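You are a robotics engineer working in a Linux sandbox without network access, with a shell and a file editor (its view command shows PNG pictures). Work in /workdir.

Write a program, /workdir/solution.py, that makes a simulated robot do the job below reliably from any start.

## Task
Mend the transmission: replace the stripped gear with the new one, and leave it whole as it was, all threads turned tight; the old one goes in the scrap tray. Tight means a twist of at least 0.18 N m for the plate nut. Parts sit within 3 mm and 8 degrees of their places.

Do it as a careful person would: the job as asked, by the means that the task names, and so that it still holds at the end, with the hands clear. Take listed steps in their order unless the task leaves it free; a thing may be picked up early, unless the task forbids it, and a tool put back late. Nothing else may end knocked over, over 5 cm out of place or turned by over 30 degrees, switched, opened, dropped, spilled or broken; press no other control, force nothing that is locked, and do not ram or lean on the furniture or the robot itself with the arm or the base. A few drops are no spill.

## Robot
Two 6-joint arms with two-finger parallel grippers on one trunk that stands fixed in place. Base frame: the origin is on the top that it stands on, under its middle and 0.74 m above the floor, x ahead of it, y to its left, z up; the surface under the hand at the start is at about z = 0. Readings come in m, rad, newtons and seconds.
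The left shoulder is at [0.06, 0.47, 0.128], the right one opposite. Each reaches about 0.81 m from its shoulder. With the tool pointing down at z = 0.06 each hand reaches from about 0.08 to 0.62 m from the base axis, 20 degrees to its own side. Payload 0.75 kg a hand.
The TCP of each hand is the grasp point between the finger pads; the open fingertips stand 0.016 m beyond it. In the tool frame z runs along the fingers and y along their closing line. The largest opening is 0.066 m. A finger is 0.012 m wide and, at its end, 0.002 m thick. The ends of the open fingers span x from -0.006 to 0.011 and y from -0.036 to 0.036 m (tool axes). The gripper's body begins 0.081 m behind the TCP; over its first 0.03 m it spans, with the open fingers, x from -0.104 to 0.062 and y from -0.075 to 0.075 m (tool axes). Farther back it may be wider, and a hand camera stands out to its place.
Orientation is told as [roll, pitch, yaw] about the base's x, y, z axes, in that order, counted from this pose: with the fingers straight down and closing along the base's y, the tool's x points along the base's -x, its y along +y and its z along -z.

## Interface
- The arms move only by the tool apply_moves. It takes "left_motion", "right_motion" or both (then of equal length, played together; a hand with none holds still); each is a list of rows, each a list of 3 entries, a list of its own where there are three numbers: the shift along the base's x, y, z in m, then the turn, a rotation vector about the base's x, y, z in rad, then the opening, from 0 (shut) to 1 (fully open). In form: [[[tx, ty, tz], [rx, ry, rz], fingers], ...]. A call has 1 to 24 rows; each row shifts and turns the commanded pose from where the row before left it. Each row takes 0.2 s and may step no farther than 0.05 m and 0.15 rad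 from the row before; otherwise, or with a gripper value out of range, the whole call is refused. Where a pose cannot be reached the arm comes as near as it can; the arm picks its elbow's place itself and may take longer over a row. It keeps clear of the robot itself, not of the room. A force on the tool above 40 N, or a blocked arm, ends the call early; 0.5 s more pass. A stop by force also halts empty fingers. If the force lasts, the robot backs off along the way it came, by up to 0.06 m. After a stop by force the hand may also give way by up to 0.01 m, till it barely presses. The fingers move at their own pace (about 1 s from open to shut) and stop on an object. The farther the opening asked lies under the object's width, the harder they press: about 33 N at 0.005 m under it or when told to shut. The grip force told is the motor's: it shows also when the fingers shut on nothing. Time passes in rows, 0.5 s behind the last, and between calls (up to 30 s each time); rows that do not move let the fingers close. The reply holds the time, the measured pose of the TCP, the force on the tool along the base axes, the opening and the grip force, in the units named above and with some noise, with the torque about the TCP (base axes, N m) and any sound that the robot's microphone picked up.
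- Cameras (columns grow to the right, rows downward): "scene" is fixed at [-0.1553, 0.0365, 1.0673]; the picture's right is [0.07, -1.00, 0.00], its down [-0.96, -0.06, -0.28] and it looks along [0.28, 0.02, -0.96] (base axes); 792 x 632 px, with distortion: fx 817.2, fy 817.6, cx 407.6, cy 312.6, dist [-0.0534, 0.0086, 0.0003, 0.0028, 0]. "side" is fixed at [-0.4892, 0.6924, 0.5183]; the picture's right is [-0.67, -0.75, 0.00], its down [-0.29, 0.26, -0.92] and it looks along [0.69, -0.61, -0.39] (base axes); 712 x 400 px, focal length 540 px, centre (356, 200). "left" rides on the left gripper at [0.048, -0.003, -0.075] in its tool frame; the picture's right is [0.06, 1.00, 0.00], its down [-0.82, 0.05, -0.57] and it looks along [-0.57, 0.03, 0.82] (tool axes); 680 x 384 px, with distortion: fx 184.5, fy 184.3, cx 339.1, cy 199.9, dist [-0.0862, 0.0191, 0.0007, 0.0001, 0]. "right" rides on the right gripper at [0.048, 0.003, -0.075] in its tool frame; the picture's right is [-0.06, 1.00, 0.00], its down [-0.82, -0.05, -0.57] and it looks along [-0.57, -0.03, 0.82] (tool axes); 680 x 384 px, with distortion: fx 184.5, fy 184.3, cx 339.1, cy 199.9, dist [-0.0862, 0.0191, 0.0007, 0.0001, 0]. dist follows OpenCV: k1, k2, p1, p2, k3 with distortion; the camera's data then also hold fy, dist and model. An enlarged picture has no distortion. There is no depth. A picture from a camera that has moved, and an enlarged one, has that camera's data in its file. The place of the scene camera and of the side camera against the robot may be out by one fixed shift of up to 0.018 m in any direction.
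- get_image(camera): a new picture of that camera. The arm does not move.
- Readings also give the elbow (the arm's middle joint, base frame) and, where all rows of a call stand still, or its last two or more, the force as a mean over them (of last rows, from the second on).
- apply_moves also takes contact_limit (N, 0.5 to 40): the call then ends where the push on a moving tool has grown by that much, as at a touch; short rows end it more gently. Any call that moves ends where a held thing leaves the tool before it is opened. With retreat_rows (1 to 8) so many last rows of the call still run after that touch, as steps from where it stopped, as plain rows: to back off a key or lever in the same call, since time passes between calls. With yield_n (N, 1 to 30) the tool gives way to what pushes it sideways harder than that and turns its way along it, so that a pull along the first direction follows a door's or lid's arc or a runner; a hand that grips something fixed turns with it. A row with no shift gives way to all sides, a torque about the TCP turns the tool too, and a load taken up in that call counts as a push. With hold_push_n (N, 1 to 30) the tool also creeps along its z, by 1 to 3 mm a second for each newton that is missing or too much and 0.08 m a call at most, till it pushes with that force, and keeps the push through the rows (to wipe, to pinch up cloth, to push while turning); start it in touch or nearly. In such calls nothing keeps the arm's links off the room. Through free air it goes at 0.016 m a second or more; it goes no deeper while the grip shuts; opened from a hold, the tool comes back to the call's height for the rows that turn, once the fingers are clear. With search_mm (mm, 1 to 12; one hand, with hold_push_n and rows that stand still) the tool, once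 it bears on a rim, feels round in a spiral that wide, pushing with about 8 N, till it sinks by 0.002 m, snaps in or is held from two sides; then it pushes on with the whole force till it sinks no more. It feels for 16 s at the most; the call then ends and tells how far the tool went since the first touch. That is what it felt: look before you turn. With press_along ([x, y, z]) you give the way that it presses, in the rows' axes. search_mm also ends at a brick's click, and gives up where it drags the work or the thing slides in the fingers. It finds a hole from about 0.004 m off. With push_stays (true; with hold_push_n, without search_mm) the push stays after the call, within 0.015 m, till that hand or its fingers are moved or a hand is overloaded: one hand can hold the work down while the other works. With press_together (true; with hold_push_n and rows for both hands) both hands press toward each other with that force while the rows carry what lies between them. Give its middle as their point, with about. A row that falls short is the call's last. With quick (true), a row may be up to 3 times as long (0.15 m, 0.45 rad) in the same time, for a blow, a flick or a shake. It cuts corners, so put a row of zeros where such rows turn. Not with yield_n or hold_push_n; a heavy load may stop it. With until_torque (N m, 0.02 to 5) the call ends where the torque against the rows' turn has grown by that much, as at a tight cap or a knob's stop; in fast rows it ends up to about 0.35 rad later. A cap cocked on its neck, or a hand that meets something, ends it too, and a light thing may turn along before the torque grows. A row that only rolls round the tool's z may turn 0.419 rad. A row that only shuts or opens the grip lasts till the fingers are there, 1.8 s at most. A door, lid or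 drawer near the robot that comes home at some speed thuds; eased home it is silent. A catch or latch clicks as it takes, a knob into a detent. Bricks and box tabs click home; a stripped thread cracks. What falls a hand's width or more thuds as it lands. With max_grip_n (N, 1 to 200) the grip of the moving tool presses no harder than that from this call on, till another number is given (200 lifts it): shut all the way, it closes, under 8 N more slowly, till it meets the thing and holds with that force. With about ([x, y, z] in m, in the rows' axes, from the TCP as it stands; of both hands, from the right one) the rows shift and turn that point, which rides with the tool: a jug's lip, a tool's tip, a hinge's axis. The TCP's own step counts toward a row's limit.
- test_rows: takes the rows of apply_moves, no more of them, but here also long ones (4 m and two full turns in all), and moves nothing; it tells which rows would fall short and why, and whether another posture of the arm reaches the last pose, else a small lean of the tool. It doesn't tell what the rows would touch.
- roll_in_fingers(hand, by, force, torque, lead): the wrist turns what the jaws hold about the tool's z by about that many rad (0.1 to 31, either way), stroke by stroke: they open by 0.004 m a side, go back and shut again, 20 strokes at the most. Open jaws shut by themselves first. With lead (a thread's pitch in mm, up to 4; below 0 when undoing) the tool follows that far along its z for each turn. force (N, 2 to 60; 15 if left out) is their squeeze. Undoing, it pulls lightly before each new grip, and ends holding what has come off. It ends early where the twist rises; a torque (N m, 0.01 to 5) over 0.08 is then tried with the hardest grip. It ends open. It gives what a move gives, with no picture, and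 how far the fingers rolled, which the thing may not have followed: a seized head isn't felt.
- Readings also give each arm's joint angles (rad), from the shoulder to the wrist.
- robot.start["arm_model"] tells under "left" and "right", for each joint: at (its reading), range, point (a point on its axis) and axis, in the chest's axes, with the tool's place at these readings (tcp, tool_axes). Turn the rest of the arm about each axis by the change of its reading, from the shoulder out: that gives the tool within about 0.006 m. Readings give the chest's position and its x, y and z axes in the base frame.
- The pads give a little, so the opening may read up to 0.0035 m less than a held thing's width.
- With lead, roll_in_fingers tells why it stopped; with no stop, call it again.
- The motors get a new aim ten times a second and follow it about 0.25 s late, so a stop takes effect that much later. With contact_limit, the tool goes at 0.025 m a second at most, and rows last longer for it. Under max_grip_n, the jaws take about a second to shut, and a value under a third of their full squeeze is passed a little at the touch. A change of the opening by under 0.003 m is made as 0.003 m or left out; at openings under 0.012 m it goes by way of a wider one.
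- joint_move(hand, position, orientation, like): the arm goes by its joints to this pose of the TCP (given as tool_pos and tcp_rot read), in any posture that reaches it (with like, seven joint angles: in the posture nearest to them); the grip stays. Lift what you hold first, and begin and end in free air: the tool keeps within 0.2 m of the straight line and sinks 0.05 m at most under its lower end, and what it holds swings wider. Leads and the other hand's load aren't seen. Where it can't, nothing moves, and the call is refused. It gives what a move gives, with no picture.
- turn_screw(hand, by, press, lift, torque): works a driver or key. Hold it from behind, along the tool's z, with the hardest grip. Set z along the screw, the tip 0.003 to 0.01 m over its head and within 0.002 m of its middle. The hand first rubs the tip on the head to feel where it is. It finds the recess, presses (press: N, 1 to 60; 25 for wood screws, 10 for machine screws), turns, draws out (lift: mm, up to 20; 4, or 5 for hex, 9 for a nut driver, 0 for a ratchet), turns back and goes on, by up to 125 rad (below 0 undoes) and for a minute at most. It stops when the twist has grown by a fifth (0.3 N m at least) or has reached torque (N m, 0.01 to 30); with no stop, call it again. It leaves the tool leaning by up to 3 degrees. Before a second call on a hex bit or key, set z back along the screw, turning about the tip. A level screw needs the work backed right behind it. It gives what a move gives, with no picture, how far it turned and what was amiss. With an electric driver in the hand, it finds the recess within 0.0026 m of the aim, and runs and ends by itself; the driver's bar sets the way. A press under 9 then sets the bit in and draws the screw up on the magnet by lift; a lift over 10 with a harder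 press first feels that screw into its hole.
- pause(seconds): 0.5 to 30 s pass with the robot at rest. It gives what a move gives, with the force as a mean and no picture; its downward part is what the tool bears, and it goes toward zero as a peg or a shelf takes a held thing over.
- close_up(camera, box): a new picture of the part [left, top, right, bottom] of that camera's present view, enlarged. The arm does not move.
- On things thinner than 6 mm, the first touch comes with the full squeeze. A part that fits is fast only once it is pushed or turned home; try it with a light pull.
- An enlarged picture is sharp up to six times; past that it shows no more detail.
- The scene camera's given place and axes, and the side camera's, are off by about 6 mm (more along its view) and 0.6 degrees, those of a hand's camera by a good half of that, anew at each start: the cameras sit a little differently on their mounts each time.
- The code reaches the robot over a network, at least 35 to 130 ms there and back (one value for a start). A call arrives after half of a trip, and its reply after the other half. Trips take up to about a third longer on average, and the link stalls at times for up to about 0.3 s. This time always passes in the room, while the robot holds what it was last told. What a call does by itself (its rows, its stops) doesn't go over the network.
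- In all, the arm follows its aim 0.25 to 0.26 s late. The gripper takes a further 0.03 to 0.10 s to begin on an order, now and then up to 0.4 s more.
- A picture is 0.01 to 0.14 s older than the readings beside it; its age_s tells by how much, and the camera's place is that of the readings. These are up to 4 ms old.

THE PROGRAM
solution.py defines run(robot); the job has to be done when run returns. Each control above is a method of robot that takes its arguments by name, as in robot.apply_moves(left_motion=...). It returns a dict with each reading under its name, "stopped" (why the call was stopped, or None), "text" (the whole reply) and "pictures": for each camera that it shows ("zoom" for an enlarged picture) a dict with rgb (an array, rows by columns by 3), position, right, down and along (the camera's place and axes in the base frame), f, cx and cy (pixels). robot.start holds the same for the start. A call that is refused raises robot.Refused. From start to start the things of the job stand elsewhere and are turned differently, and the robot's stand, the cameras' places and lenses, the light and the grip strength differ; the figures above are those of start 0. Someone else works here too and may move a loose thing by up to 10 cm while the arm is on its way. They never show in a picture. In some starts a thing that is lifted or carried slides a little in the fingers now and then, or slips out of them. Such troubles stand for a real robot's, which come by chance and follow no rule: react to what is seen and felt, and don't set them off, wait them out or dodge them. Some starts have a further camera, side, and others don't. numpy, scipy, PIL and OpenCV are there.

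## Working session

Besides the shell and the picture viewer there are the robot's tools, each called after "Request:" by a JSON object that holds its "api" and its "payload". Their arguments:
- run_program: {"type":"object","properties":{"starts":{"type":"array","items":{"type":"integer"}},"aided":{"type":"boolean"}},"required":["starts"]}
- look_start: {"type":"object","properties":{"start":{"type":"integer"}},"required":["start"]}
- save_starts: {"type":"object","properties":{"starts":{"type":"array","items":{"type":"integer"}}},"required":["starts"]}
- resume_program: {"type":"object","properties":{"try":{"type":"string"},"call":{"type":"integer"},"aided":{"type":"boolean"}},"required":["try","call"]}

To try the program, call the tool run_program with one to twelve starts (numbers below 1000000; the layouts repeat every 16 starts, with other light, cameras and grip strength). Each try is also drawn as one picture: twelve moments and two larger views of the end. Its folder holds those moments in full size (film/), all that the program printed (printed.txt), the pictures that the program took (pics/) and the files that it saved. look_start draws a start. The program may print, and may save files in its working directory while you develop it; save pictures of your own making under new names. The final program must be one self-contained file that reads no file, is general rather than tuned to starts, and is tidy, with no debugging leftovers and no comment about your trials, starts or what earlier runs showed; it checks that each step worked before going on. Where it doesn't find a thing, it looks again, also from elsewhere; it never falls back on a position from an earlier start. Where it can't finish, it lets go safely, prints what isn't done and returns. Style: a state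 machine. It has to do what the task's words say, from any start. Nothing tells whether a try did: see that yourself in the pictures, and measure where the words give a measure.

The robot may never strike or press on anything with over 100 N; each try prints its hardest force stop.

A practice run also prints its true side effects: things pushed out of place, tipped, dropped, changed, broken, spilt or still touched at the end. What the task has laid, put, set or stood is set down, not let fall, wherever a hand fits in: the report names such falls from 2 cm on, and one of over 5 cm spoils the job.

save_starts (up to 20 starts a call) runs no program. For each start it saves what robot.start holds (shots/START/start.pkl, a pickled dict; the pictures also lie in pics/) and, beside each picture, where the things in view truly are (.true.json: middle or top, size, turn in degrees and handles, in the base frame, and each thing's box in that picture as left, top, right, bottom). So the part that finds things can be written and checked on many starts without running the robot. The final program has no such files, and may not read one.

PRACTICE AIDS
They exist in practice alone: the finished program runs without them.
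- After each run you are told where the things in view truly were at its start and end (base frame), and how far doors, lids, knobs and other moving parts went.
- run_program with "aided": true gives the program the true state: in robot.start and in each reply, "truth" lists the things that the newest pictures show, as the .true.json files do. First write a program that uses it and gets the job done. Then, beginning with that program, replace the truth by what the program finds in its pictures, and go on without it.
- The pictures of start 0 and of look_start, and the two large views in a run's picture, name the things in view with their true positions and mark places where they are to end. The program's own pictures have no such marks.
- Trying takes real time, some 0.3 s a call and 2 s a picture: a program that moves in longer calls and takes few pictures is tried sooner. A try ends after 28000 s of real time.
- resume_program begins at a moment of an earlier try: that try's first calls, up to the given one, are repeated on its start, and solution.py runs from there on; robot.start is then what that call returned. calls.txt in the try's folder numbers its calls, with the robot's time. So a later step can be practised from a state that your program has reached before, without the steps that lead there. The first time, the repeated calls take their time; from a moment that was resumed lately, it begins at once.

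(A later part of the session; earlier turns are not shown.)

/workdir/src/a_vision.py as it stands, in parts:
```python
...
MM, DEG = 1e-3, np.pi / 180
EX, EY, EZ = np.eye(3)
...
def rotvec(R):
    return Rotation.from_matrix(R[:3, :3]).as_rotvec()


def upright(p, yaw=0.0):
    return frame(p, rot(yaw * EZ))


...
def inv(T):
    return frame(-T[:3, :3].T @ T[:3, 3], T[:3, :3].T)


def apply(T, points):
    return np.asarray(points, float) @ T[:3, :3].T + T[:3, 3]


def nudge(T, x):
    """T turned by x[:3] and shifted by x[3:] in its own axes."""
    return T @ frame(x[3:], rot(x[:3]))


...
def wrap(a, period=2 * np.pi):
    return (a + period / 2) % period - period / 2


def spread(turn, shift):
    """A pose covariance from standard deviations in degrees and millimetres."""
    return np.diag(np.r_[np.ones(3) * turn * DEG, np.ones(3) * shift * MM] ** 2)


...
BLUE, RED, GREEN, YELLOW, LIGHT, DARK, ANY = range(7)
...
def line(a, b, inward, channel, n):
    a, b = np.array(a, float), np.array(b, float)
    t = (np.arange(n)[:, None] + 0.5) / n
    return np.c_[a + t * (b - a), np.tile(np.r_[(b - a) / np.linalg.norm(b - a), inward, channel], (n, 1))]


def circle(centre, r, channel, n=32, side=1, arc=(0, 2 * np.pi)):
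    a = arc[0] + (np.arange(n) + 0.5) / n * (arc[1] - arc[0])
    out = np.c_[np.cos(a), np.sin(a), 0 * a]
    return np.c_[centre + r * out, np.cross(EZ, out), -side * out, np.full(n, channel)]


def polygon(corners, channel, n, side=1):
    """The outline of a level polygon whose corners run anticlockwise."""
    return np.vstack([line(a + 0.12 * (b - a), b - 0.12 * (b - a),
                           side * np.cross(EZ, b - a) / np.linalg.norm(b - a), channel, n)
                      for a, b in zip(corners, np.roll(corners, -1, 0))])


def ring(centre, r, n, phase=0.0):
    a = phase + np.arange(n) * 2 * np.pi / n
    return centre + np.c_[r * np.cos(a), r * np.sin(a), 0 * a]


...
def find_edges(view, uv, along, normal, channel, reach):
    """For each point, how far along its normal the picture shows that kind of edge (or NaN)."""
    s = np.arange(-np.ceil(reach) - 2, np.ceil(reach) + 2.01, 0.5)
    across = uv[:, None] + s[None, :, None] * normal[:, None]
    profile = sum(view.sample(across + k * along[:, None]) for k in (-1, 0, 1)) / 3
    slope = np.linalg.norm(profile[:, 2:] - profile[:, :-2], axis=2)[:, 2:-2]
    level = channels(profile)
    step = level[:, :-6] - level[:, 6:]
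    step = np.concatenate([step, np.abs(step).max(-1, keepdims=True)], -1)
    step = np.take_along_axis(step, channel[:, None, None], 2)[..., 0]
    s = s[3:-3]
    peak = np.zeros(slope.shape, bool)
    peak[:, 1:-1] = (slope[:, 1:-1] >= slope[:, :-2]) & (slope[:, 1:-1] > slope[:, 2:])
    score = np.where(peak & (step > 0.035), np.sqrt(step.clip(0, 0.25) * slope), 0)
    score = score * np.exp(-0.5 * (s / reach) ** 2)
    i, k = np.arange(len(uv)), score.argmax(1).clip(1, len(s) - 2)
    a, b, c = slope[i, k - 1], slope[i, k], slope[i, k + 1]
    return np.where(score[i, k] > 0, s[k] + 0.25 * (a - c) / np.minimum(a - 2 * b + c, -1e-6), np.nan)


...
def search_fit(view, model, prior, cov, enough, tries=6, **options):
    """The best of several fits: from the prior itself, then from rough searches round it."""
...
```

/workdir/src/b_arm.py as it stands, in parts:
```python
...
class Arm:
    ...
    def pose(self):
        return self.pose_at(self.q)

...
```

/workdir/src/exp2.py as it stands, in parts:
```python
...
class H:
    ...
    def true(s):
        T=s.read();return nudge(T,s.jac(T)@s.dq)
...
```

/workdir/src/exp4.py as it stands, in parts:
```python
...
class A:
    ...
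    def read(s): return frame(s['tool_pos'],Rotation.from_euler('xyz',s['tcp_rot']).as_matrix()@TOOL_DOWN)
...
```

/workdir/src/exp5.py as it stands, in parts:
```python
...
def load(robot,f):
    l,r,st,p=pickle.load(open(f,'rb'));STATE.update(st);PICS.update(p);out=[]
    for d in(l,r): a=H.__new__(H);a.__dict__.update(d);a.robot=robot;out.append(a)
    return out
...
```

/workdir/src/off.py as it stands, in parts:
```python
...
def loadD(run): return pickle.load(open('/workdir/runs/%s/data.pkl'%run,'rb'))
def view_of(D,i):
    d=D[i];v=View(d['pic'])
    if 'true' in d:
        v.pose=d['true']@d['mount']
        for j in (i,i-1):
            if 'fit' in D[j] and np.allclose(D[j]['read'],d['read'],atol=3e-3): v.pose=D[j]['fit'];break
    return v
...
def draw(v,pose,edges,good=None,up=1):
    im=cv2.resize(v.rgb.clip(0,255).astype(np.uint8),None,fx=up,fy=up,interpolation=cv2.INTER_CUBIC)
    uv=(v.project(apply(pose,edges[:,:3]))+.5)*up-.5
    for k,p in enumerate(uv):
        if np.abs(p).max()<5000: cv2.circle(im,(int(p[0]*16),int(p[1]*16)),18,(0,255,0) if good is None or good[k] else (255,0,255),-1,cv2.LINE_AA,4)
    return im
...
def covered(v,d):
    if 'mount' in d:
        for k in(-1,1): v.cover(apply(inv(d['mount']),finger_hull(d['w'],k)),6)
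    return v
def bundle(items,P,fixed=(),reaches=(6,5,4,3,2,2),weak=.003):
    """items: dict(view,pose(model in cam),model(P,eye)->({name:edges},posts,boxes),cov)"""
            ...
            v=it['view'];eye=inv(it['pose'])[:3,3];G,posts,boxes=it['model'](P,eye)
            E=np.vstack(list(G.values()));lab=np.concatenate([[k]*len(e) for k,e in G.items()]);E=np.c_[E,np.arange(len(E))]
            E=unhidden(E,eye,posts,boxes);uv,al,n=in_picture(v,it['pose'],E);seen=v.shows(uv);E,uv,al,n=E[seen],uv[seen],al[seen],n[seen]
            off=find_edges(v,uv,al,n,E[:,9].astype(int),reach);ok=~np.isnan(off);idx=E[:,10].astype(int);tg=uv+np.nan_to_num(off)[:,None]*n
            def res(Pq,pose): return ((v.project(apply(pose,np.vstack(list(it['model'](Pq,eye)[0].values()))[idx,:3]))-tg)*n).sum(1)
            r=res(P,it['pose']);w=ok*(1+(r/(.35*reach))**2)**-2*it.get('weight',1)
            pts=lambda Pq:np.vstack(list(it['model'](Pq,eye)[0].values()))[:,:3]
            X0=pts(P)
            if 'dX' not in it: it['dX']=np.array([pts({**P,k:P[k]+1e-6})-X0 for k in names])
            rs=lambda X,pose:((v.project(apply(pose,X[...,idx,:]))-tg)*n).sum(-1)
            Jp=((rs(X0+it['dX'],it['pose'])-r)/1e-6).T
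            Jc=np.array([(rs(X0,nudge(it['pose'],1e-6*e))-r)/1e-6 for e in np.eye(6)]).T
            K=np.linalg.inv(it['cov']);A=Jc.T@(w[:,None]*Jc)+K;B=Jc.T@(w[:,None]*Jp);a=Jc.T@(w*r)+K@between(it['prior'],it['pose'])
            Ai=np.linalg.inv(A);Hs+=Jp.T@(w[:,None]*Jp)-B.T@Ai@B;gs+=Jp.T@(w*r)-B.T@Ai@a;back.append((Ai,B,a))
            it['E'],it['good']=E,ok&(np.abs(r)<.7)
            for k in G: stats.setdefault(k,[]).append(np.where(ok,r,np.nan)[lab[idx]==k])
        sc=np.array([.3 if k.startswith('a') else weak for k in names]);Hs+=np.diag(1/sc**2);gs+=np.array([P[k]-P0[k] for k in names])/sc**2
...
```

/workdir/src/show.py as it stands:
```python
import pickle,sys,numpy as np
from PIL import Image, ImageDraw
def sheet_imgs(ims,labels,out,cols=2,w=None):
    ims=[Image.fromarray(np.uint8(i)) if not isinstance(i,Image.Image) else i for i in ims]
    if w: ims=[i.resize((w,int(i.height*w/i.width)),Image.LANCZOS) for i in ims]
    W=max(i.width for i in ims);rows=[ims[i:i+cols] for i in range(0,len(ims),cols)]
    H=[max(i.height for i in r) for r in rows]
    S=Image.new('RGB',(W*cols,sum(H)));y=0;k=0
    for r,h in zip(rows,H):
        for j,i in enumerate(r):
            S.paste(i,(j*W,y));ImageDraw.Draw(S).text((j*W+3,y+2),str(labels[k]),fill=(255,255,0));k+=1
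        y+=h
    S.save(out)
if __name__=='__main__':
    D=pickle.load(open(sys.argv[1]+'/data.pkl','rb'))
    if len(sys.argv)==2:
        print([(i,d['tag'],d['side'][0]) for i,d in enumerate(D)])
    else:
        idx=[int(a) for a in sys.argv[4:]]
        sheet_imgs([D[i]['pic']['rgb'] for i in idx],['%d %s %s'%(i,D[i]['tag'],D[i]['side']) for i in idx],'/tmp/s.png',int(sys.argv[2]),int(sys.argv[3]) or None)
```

View /tmp/s.png

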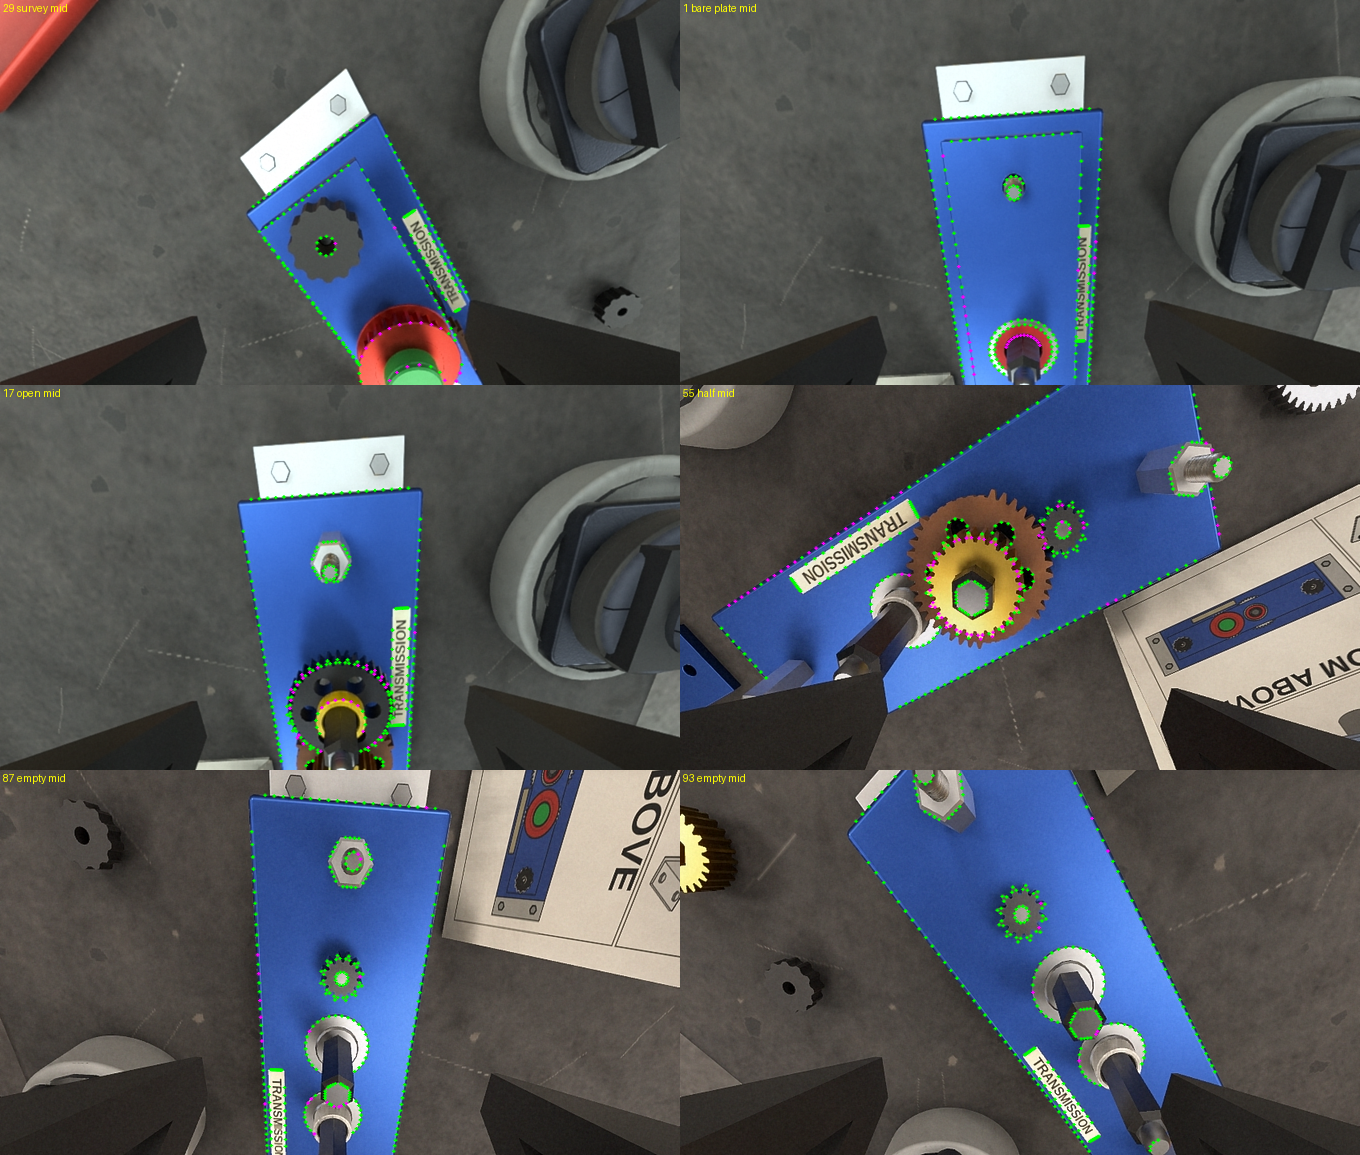

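```bash
cd /workdir; cat > /tmp/t.py <<'E'
exec(open('/workdir/src/off.py').read())
D=loadD('010_start1');A=loadD('009_start1')
def crop(S,i,g=1.0,box=(170,60,510,385)):
    im=S[i]['pic']['rgb'][box[1]:box[3],box[0]:box[2]].astype(float);im=255*(im/255)**(1/g);return cv2.resize(im.clip(0,255).astype(np.uint8),None,fx=1.5,fy=1.5,interpolation=cv2.INTER_CUBIC)
L=[(A,38,1.3),(A,43,1),(A,67,2),(A,72,2),(D,32,1),(D,37,1),(D,49,2.2),(D,71,1.2),(A,55,1)]
sheet_imgs([crop(*l) for l in L],[l[0][l[1]]['tag'] for l in L],'/tmp/s.png',3)
E
python3 /tmp/t.py; python3 - <<'E'
import json
j=json.load(open('/workdir/shots/1/pics/000_scene.true.json'))
print(json.dumps(j)[:3000])
E
```

```text
{"time_s": 0.0, "things": [{"name": "lower sleeve", "centre": [0.14, 0.036, 0.077], "size": [0.02, 0.02, 0.014], "yaw": -90.0, "tilt": 0, "foot_top_z": [0.07, 0.084]}, {"name": "new gear", "centre": [0.131, 0.242, 0.006], "size": [0.053, 0.052, 0.013], "yaw": -10.0, "tilt": 0, "foot_top_z": [0.0, 0.013], "box": [324, 444, 370, 485]}, {"name": "brass pinion", "centre": [0.14, 0.074, 0.094], "size": [0.03, 0.029, 0.024], "yaw": -90.0, "tilt": 0, "foot_top_z": [0.083, 0.106], "box": [436, 346, 458, 362]}, {"name": "output gear", "centre": [0.14, 0.036, 0.09], "size": [0.045, 0.044, 0.013], "yaw": -90.0, "tilt": 0, "foot_top_z": [0.084, 0.096], "box": [457, 331, 485, 353]}, {"name": "bearing plate", "centre": [0.14, 0.06, 0.112], "size": [0.2, 0.044, 0.009], "yaw": -90.0, "tilt": 0, "foot_top_z": [0.108, 0.117], "box": [380, 295, 519, 375]}, {"name": "output pulley", "centre": [0.14, 0.036, 0.126], "size": [0.042, 0.042, 0.018], "yaw": -90.0, "tilt": 0, "foot_top_z": [0.117, 0.135], "box": [450, 301, 484, 330]}, {"name": "plate nut", "centre": [0.14, 0.146, 0.127], "size": [0.025, 0.025, 0.02], "yaw":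 -90.0, "tilt": 0, "foot_top_z": [0.117, 0.137], "box": [391, 336, 412, 360]}, {"name": "plate nut", "centre": [0.14, -0.026, 0.127], "size": [0.025, 0.025, 0.02], "yaw": -90.0, "tilt": 0, "foot_top_z": [0.117, 0.137], "box": [490, 285, 510, 307]}, {"name": "shaft keeper", "centre": [0.14, 0.036, 0.144], "size": [0.022, 0.022, 0.015], "yaw": -90.0, "tilt": 0, "foot_top_z": [0.136, 0.151], "box": [459, 294, 476, 313]}, {"name": "stripped gear", "centre": [0.14, 0.074, 0.076], "size": [0.053, 0.052, 0.013], "yaw": -90.0, "tilt": 0, "foot_top_z": [0.07, 0.083], "box": [428, 351, 466, 375]}, {"name": "scrap tray", "top": [0.225, -0.22, 0.004], "size": [0.118, 0.098], "yaw": -90.0}, {"name": "leaflet", "centre": [0.292, 0.328, 0.133], "size": [0.42, 0.193, 0.265], "yaw": -90.0, "tilt": 0, "foot_top_z": [0.0, 0.265], "box": [-5, 180, 383, 567]}, {"name": "scrap tray", "centre": [0.225, -0.22, 0.013], "size": [0.13, 0.11, 0.025], "yaw": -90.0, "tilt": 0, "foot_top_z": [0.0, 0.025], "box": [489, 257, 591, 323]}, {"name": "pine blank", "centre": [0.4, -0.24, 0.01], "size": [0.09, 0.06, 0.019], "yaw": 91.0, "tilt": 0, "foot_top_z": [0.0, 0.019], "box": [439, 227, 500, 266]}, {"name": "cordless driver", "centre": [0.533, 0.187, 0.028], "size": [0.145, 0.223, 0.056], "yaw": 90.0, "tilt": 0, "foot_top_z": [0.0, 0.056]}, {"name": "driver chuck", "centre": [0.45, 0.281, 0.028], "moves": "turns", "axis": [0.0, 1.0, 0.0], "pivot": [0.45, 0.28, 0.028], "now": 0.0, "shut_open": [0.0, 360.0]}]}
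```

View /tmp/s.png

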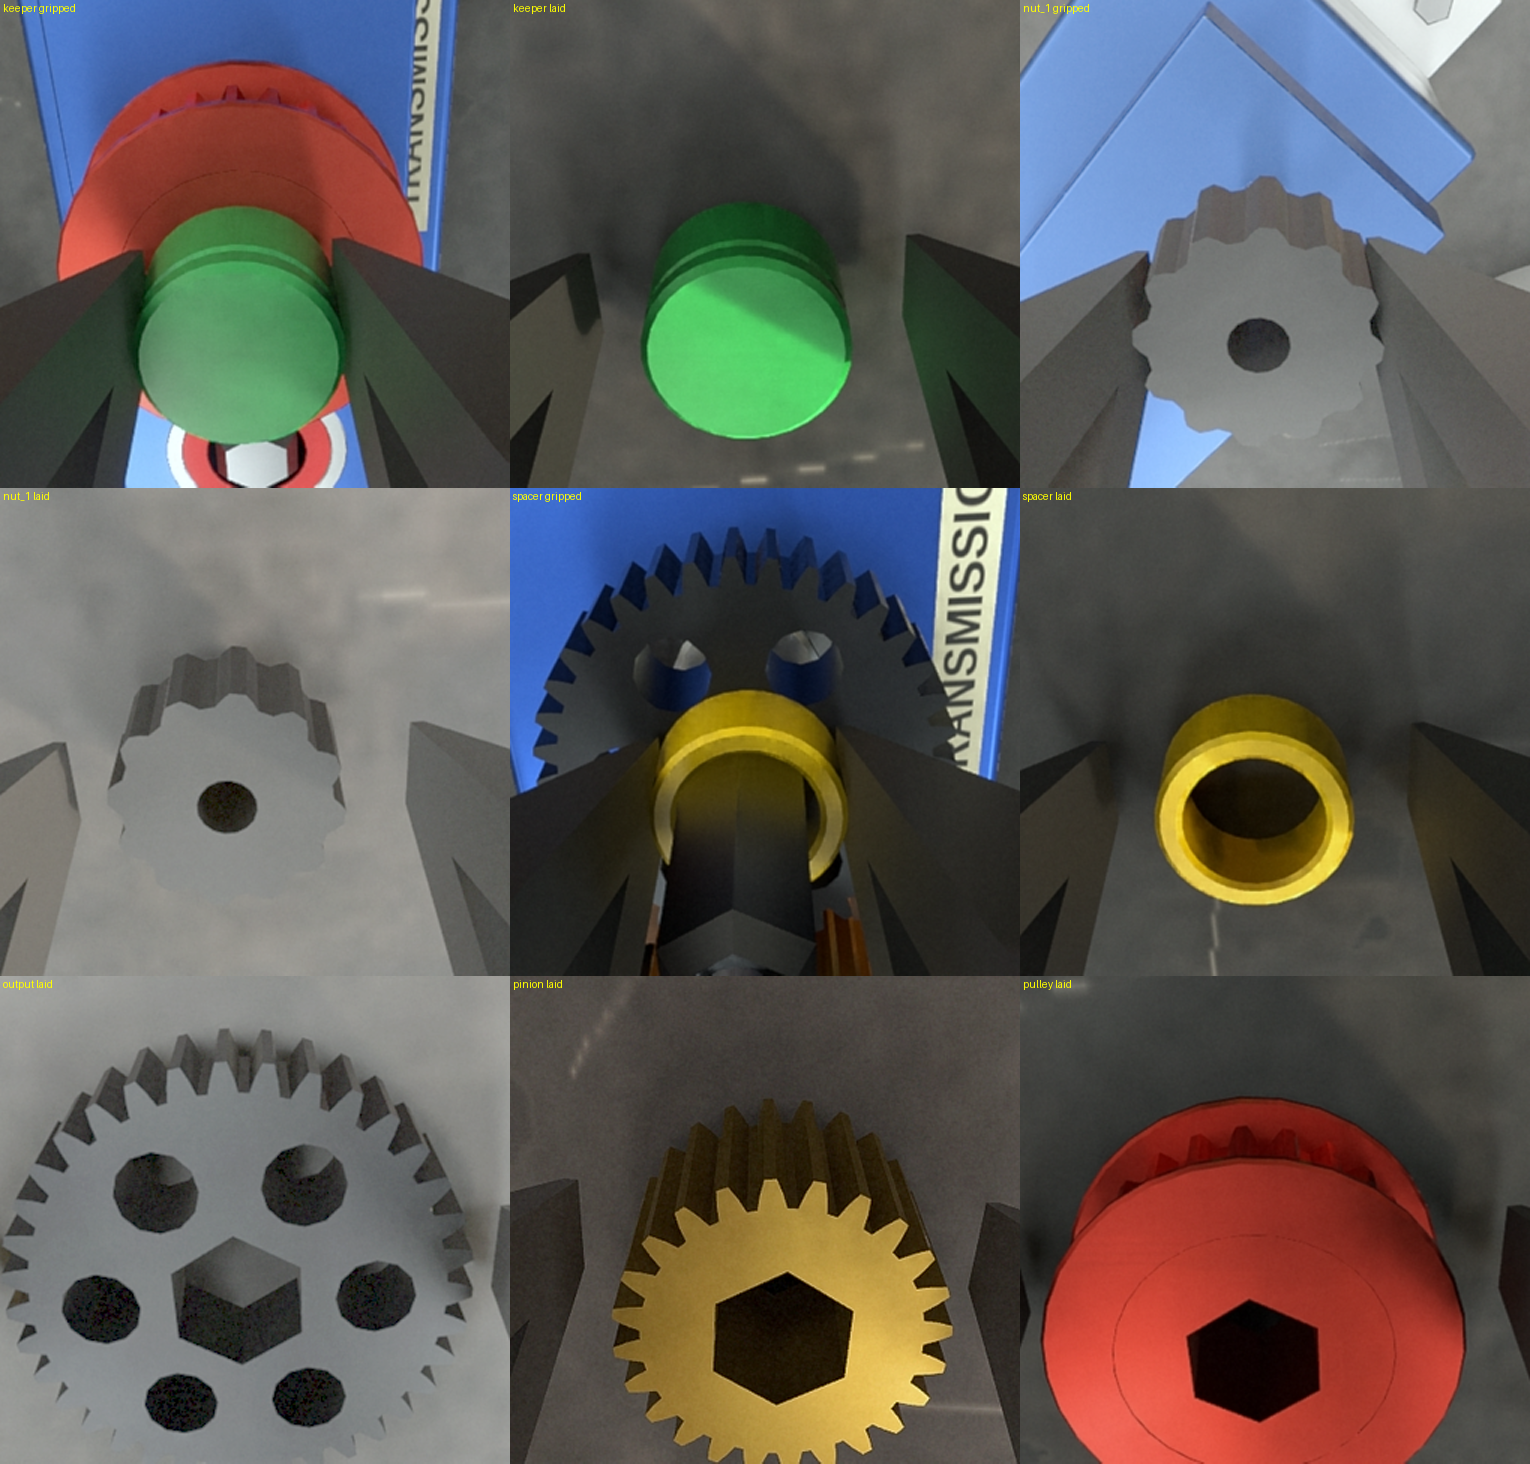

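```bash
cd /workdir; cat >> src/off.py <<'E'
def cog(z,n,tip,root,wt,wr,phase,ch,side=1,k=1):
    C=np.vstack([apply(upright([0,0,z],phase+i*2*np.pi/n),[[root,-wr,0],[tip,-wt,0],[tip,wt,0],[root,wr,0]]) for i in range(n)])
    return polygon(C,ch,k,side)
def drum(eye,r,z0,z1,ch,n=24):
    a0=np.arctan2(eye[1],eye[0]);ph=np.arccos(min(1,r/np.hypot(*eye[:2])))
    E={'far':circle(z1*EZ,r,ch,n,arc=(a0+ph,a0+2*np.pi-ph)),'near':circle(z0*EZ,r,ch,n,arc=(a0-ph*.9,a0+ph*.9))}
    o=[np.array([np.cos(a),np.sin(a),0]) for a in(a0-ph,a0+ph)]
    E['sides']=np.vstack([line(r*u+z0*EZ,r*u+z1*EZ,-u,ch,4) for u in o]);E['rim']=(a0-ph,a0+ph);return E
E
cat > src/fit5.py <<'E'
exec(open('/workdir/src/off.py').read())
D=loadD('010_start1');A=loadD('009_start1')
Y=dict(nut1=.146,nut_1=-.026,keeper=.0356,pulley=.0356,spacer=.0356,output=.0356,pinion=.0737,old=.0737)
Z=dict(nut1=.117,nut_1=.117,keeper=.1356,pulley=.117,spacer=.097,output=.0843,pinion=.0834,old=.0707)
def m_nut(P,eye):
    top=cog(P['h'],12,P['tip'],P['root'],P['wt'],P['wr'],0,ANY);b=cog(0,12,P['tip'],P['root'],P['wt'],P['wr'],0,DARK)
    a0=np.arctan2(eye[1],eye[0]);ang=(np.arange(48)+.5)/48*2*np.pi
    return dict(top=top,bot=b[np.abs(wrap(ang-a0))<.8],hole=circle(P['h']*EZ,P['hole'],DARK,16)),[],[]
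def m_keeper(P,eye):
    G=drum(eye,P['r'],0,P['h'],GREEN);G['rim']=circle((P['h']+P['c'])*EZ,P['r2'],LIGHT,16,arc=G['rim']);return G,[],[]
def m_spacer(P,eye):
    G=drum(eye,P['r'],0,P['h'],YELLOW);G['rim']=circle((P['h']+P['c'])*EZ,P['r2'],LIGHT,16,arc=G['rim']);G['in']=circle((P['h']+P['c2'])*EZ,P['ri'],DARK,24);return G,[],[]
def m_pulley(P,eye):
    G=drum(eye,P['r'],0,P['h'],RED);del G['sides'];G['rim']=circle((P['h']+P['c'])*EZ,P['r2'],LIGHT,16,arc=G['rim']);G['hex']=polygon(ring((P['h']+P['c'])*EZ,P['hex'],6),RED,5,-1);return G,[],[]
def m_pinion(P,eye):
    return dict(teeth=cog(P['h'],24,P['tip'],P['root'],P['wt'],P['wr'],P['a'],LIGHT),hex=polygon(ring(P['h']*EZ,P['hex'],6),DARK,5)),[],[]
def m_output(P,eye):
    return dict(teeth=cog(P['h'],36,P['tip'],P['root'],P['wt'],P['wr'],P['a'],ANY),hex=polygon(ring(P['h']*EZ,P['hex'],6),ANY,5),holes=np.vstack([circle(c,P['hr'],ANY,10) for c in ring(P['h']*EZ,P['hR'],6,30*DEG)])),[],[]
def m_old(P,eye):
    return dict(teeth=cog(P['h'],40,P['tip'],P['root'],P['wt'],P['wr'],P['a'],ANY),hex=polygon(ring(P['h']*EZ,P['hex'],6),ANY,5),holes=np.vstack([circle(c,P['hr'],ANY,10) for c in ring(P['h']*EZ,P['hR'],6,30*DEG)])),[],[]
M=dict(nut=(m_nut,dict(h=.02,tip=.0132,root=.0116,wt=.0006,wr=.0021,hole=.00324),('hole',),30),
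 keeper=(m_keeper,dict(r=.0114,h=.0142,c=.0008,r2=.0106),('r',),360),spacer=(m_spacer,dict(r=.0106,h=.0096,c=.0004,c2=.0004,r2=.0102,ri=.008),('r',),360),
 pulley=(m_pulley,dict(r=.02132,h=.0175,c=.0003,r2=.0211,hex=.0075),('r',),60),pinion=(m_pinion,dict(h=.0238,tip=.01651,root=.0137,wt=.0005,wr=.0012,a=7.5*DEG,hex=.0075),('tip','h'),60),
 output=(m_output,dict(h=.0127,tip=.02413,root=.0213,wt=.0005,wr=.0012,a=0,hex=.0075,hr=.0039,hR=.0146),('tip','h'),60),
 old=(m_old,dict(h=.0127,tip=.02667,root=.0238,wt=.0005,wr=.0012,a=0,hex=.0075,hr=.00397,hR=.0165),('hR','h'),60))
ims=[];labs=[]
for kind in sys.argv[1:]:
    fn,P,fixed,per=M[kind];items=[];print('=====',kind)
    for S in(A,D):
        for i,d in enumerate(S):
            t=d['tag'].split(' ',1)
            if t[0].startswith(kind) and 'true' in d and t[1] in('at','gripped','held','laid','lying'):
                v=covered(view_of(S,i),d);v.pose=d['true']@d['mount']
                on=upright([.14,Y[t[0]],Z[t[0]]+(.006 if kind=='nut' and t[1]!='at' else 0)],90*DEG)
                if t[1] in('at','gripped'): W=on
                elif t[1] in('held','laid'): W=d['true']@inhand
                prior=inv(v.pose)@W;flat=lambda e:np.vstack(list(fn(P,e)[0].values()))
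                best=None
                for k in(np.arange(-15,15,4) if kind=='nut' else [0]):
                    f=search_fit(v,flat,nudge(prior,[0,0,k*DEG,0,0,0]),spread([1.5,1.5,2.5],1.5),.85,3)
                    if best is None or f.count>best.count: best=f
                W=v.pose@best.pose
                if t[1]=='gripped': inhand=inv(d['true'])@W
                print(d['tag'],round(best.share,2),(W[:3,3]*1e3).round(1),(rotvec(W)/DEG).round(1),'in hand',((inv(d['true'])@W)[:3,3]*1e3).round(1))
                items.append(dict(view=v,pose=best.pose,model=fn,cov=spread(1,2),tag=d['tag']))
    bundle(items,P,fixed,reaches=(5,4,4,3,3,2,2,2),weak=.001)
    for i in items:
        if i['tag'].endswith(('held','laid')): ims.append(draw(i['view'],i['pose'],i['E'],i['good'])[:,140:540]);labs.append(i['tag'])
sheet_imgs(ims,labs,'/tmp/s.png',4)
E
time OMP_NUM_THREADS=1 python3 src/fit5.py nut keeper spacer pulley pinion output old
```

```text
===== nut
nut1 at 0.58 [139.5 146.7 116.1] [-0.4  0.1 88.6] in hand [-0.8 -0.5 25.2]
nut1 gripped 0.24 [140.6 146.5 122.4] [ 0.2  0.4 76.3] in hand [ 1.7  0.1 34.2]
nut1 held 0.19 [139.3 144.6 151.8] [-0.1  0.7 83. ] in hand [ 1.5  0.5 35. ]
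nut1 laid 0.28 [ 20.4 153.6 -10.3] [  0.3   0.2 -63. ] in hand [ 1.5 -0.3 34.5]
nut1 lying 0.16 [ 20.2 153.4 -10.4] [  0.2   0.4 -60.8] in hand [-0.5 -1.5 73. ]
nut_1 at 0.73 [140.1 -26.1 116.4] [ 0.1 -0.7 88.4] in hand [ 0.1 -0.6 24.6]
nut_1 gripped 0.17 [139.5 -25.  121.7] [-1.   0.1 96.7] in hand [ 1.6  0.2 38.9]
nut_1 held 0.27 [141.6 -26.3 147.3] [-2.5  0.9 98.8] in hand [ 1.4  0.3 40. ]
nut_1 laid 0.34 [  50.4 -289.6   -3.1] [ 1.3 -1.  49.3] in hand [-0.9 -1.8 33.8]
nut_1 lying 0.67 [  50.3 -289.3   -3. ] [ 3.5 -2.3 51.7] in hand [ 0.1 -2.8 73.5]Traceback (most recent call last):
  File "/workdir/src/fit5.py", line 46, in <module>
    bundle(items,P,fixed,reaches=(5,4,4,3,3,2,2,2),weak=.001)
    ~~~~~~^^^^^^^^^^^^^^^^^^^^^^^^^^^^^^^^^^^^^^^^^^^^^^^^^^^
  File "<string>", line 53, in bundle
ValueError: operands could not be broadcast together with shapes (76,3) (5,77,3) 

real	0m30.491s
user	0m29.402s
sys	0m1.020s
```

View /tmp/s.png

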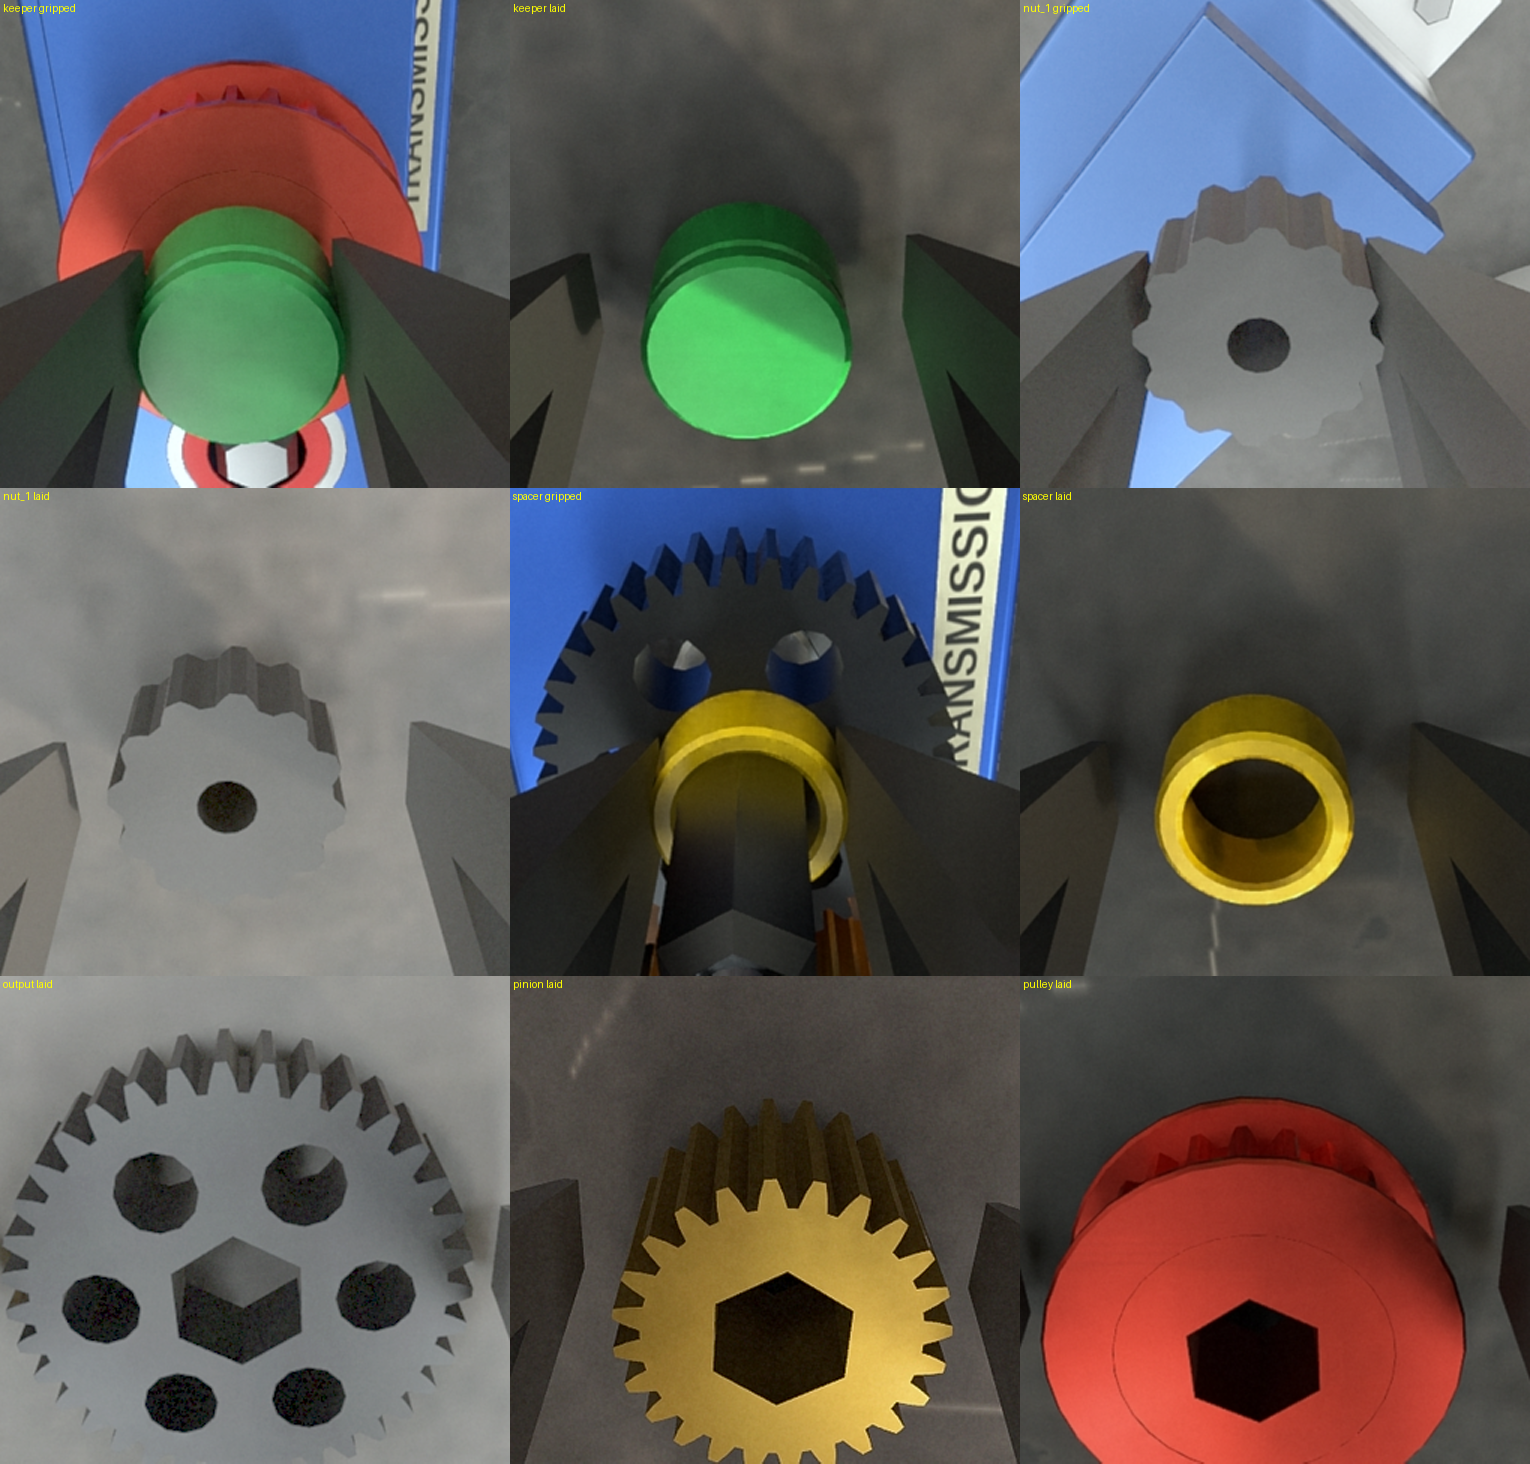

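```bash
cd /workdir; sed -i "s/if 'dX' not in it: it/if 'dX' not in it or len(names)<15: it/" src/off.py; sed -i 's/step > 0.035/step > 0.02/' src/a_vision.py; python3 - <<'E'
s=open('/workdir/src/fit5.py').read()
s=s.replace("if t[1] in('at','gripped'): W=on","if t[1]=='gripped' and kind=='nut': W=upright([.14,Y[t[0]],d['true'][2,3]-.0255],90*DEG)\n                elif t[1] in('at','gripped'): W=on").replace(".85,3)",".7,2)")
open('/workdir/src/fit5.py','w').write(s)
E
time OMP_NUM_THREADS=1 python3 src/fit5.py nut keeper spacer pulley pinion output old
```

```text
===== nut
nut1 at 0.66 [139.6 146.7 116.2] [-0.4  0.1 88.8] in hand [-0.8 -0.5 25.1]
nut1 gripped 0.54 [141.7 147.9 131.3] [  0.    0.4 104.5] in hand [ 0.  -0.1 25.3]
nut1 held 0.61 [140.6 146.1 161. ] [  0.1  -0.9 106.1] in hand [-0.5  0.1 25.8]
nut1 laid 0.66 [ 20.  151.    0.5] [ -0.3  -0.2 -42.4] in hand [-1.  -0.6 23.7]
nut1 lying 0.74 [ 20.1 151.2  -0.2] [  0.5  -0.3 -42.4] in hand [-2.6 -1.4 62.8]
nut_1 at 0.75 [140.2 -26.1 116.4] [ 0.1 -0.7 88.6] in hand [ 0.1 -0.5 24.5]
nut_1 gripped 0.66 [139.2 -24.6 135.2] [-0.9 -0.6 95.2] in hand [ 1.1 -0.  25.4]
nut_1 held 0.67 [141.5 -25.8 161.8] [-1.1 -0.5 95.3] in hand [ 1.  -0.1 25.5]
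nut_1 laid 0.53 [  49.9 -292.6    1.1] [-0.7  0.2 50.9] in hand [ 2.1 -1.3 29.6]
nut_1 lying 0.7 [  50.1 -291.9    0.1] [-0.4 -0.3 51.1] in hand [ 2.6 -2.6 70.4]
h 20.98±0.32  tip 12.89±0.05  root 11.29±0.21  wt 0.95±0.60  wr 2.28±0.77
   top          n  403 found 0.98 good 0.91 med -0.01
   bot          n  123 found 0.23 good 0.11 med -0.31
   hole         n  160 found 1.00 good 1.00 med -0.06
===== keeper
keeper at 0.71 [140.3  37.4 134.4] [ 2.9 -3.  90. ] in hand [-1.4  0.  20.7]
keeper gripped 0.87 [140.2  37.4 134.6] [ 2.7 -3.3 90. ] in hand [-1.4 -0.2 20.1]
keeper held 0.89 [139.4  37.5 166.4] [ 3.4 -4.1 90. ] in hand [-1.7 -0.2 20.4]
keeper laid 0.94 [  -9.6 -269.1   -5.4] [-0.8 -0.4 89.5] in hand [-1.4 -0.7 21.9]
keeper lying 0.97 [ -10.1 -269.    -7.8] [-0.7 -0.1 89.5] in hand [ 0.5 -1.7 66.8]
h 14.21±0.22  c 0.73±0.33  r2 10.61±0.09
   far          n   98 found 0.98 good 0.93 med 0.01
   near         n  115 found 1.00 good 1.00 med -0.03
   sides        n   24 found 1.00 good 0.71 med 0.14
   rim          n   70 found 0.96 good 0.73 med -0.01
===== spacer
spacer at 0.58 [140.1  34.4  96.5] [ 1.9 -2.3 90. ] in hand [ 1.6 -0.2 17.6]
spacer gripped 0.55 [139.6  34.1  97.7] [ 1.6 -3.  90. ] in hand [ 1.4 -0.1 16.2]
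spacer held 0.67 [139.5  35.5 155.1] [ 1.8 -3.2 89.9] in hand [ 1.6 -0.1 15.7]
spacer laid 0.67 [  49.6 -231.5   -1.5] [ 1.6 -3.  89.7] in hand [ 0.6 -0.6 17.3]
spacer lying 0.72 [  49.5 -231.8   -1.4] [ 1.8 -3.  89.7] in hand [ 1.1 -1.5 57.9]
h 9.48±0.22  c 1.15±0.29  c2 0.77±0.20  r2 10.55±0.06  ri 7.98±0.06
   far          n   97 found 0.77 good 0.67 med 0.05
   near         n  110 found 1.00 good 1.00 med -0.04
   sides        n   24 found 1.00 good 0.67 med 0.32
   rim          n   68 found 1.00 good 0.99 med 0.01
   in           n  114 found 0.79 good 0.32 med 0.03
===== pulley
pulley at 0.56 [139.9  35.5 117.9] [-0.5 -0.1 90.2] in hand [-0.3  0.4 16.8]
pulley gripped 0.6 [139.8  35.6 118.4] [ 1.3  0.1 90.3] in hand [-0.7 -0.1 16.6]
pulley held 0.44 [140.   35.8 162.8] [ 1.4 -0.3 90. ] in hand [-0.6 -0.1 16.5]
pulley laid 0.49 [ -11.3 -205.9   -1.5] [ 1.7 -0.1 90.6] in hand [-1.5 -0.7 18.7]
pulley lying 0.61 [ -11.5 -205.8   -2.4] [-0.8  0.2 90.1] in hand [ 1.7 -2.2 63.2]
h 17.27±0.33  c -0.36±0.22  r2 21.02±0.08  hex 7.21±0.05
   far          n   41 found 1.00 good 0.76 med 0.06
   near         n  120 found 1.00 good 0.87 med -0.05
   rim          n   72 found 0.90 good 0.68 med -0.06
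   hex          n  150 found 0.51 good 0.30 med -0.14
===== pinion
pinion at 0.53 [139.9  71.4  83.1] [-0.  -0.  89.3] in hand [-2.3 -0.1 25.9]
pinion gripped 0.44 [139.9  72.3  83.7] [ 0.6 -1.2 90.2] in hand [-1.3  0.1 25.1]
pinion held 0.81 [140.   71.3 143. ] [ 0.7 -1.1 90.4] in hand [-1.5  0.1 25.1]
pinion laid 0.82 [ 29.7 217.9  -0.5] [-0.2 -0.  90.7] in hand [-2.3  0.2 26. ]
pinion lying 0.82 [ 29.9 217.9  -1. ] [-0.4  0.1 89.6] in hand [-1.2  0.5 68.9]
root 13.74±0.10  wt 0.66±0.69  wr 1.36±0.72  a 7.51±0.36  hex 7.58±0.02
   teeth        n  358 found 0.94 good 0.93 med -0.01
   hex          n  150 found 0.76 good 0.71 med 0.02
===== output
output at 0.47 [140.   34.4  84.8] [ 2.9 -0.6 89.1] in hand [ 1.8 -0.5 17.5]
output gripped 0.41 [140.1  33.5  85.4] [-0.2 -1.1 88.6] in hand [ 2.9 -0.6 17.5]
output held 0.59 [140.3  34.  154.5] [-0.8  0.  89.3] in hand [ 2.8 -0.2 18.4]
output laid 0.61 [ -10.1 -145.5   -0.9] [-0.7 -0.1 89.7] in hand [ 3.  -0.  17.9]
output lying 0.59 [ -10.  -145.7   -1.2] [-0.8 -0.1 89.6] in hand [ 1.5  0.7 19.6]
root 21.40±0.07  wt 0.67±0.70  wr 1.38±0.71  a 0.08±0.08  hex 7.56±0.02  hr 4.03±0.01  hR 14.20±0.02
   teeth        n  465 found 0.95 good 0.75 med 0.01
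   hex          n  126 found 0.94 good 0.71 med -0.00
   holes        n  257 found 0.96 good 0.72 med 0.02
===== old
old at 0.31 [139.8  73.8  71.2] [-0.9  1.  90.2] in hand [ 0.3 -0.3 17. ]
old gripped 0.43 [139.7  73.5  69.9] [ 0.1  1.7 90.3] in hand [ 0.1 -0.4 18.3]
old held 0.51 [139.7  74.5 129.2] [ 0.  -0.2 90.8] in hand [-0.  -0.  19.1]
old laid 0.37 [ 225.2 -220.2    5.3] [ -2.7   1.9 150.3] in hand [-0.3 -0.8 18.3]
old lying 0.5 [ 225.4 -219.8    4.1] [ -0.5   0.5 150.7] in hand [ 1.9 -5.  63.9]
tip 27.03±0.05  root 24.74±0.08  wt 0.39±0.70  wr 1.17±0.72  a -0.03±0.09  hex 7.56±0.02  hr 4.02±0.01
   teeth        n  511 found 0.63 good 0.27 med -0.28
   hex          n  150 found 0.96 good 0.73 med 0.04
   holes        n  280 found 0.96 good 0.71 med 0.02
numpy/_core/fromnumeric.py:3860: RuntimeWarning: Mean of empty slice.
  return _methods._mean(a, axis=axis, dtype=dtype,
numpy/_core/_methods.py:144: RuntimeWarning: invalid value encountered in scalar divide
  ret = ret.dtype.type(ret / rcount)

real	0m40.483s
user	0m39.394s
sys	0m0.656s
```

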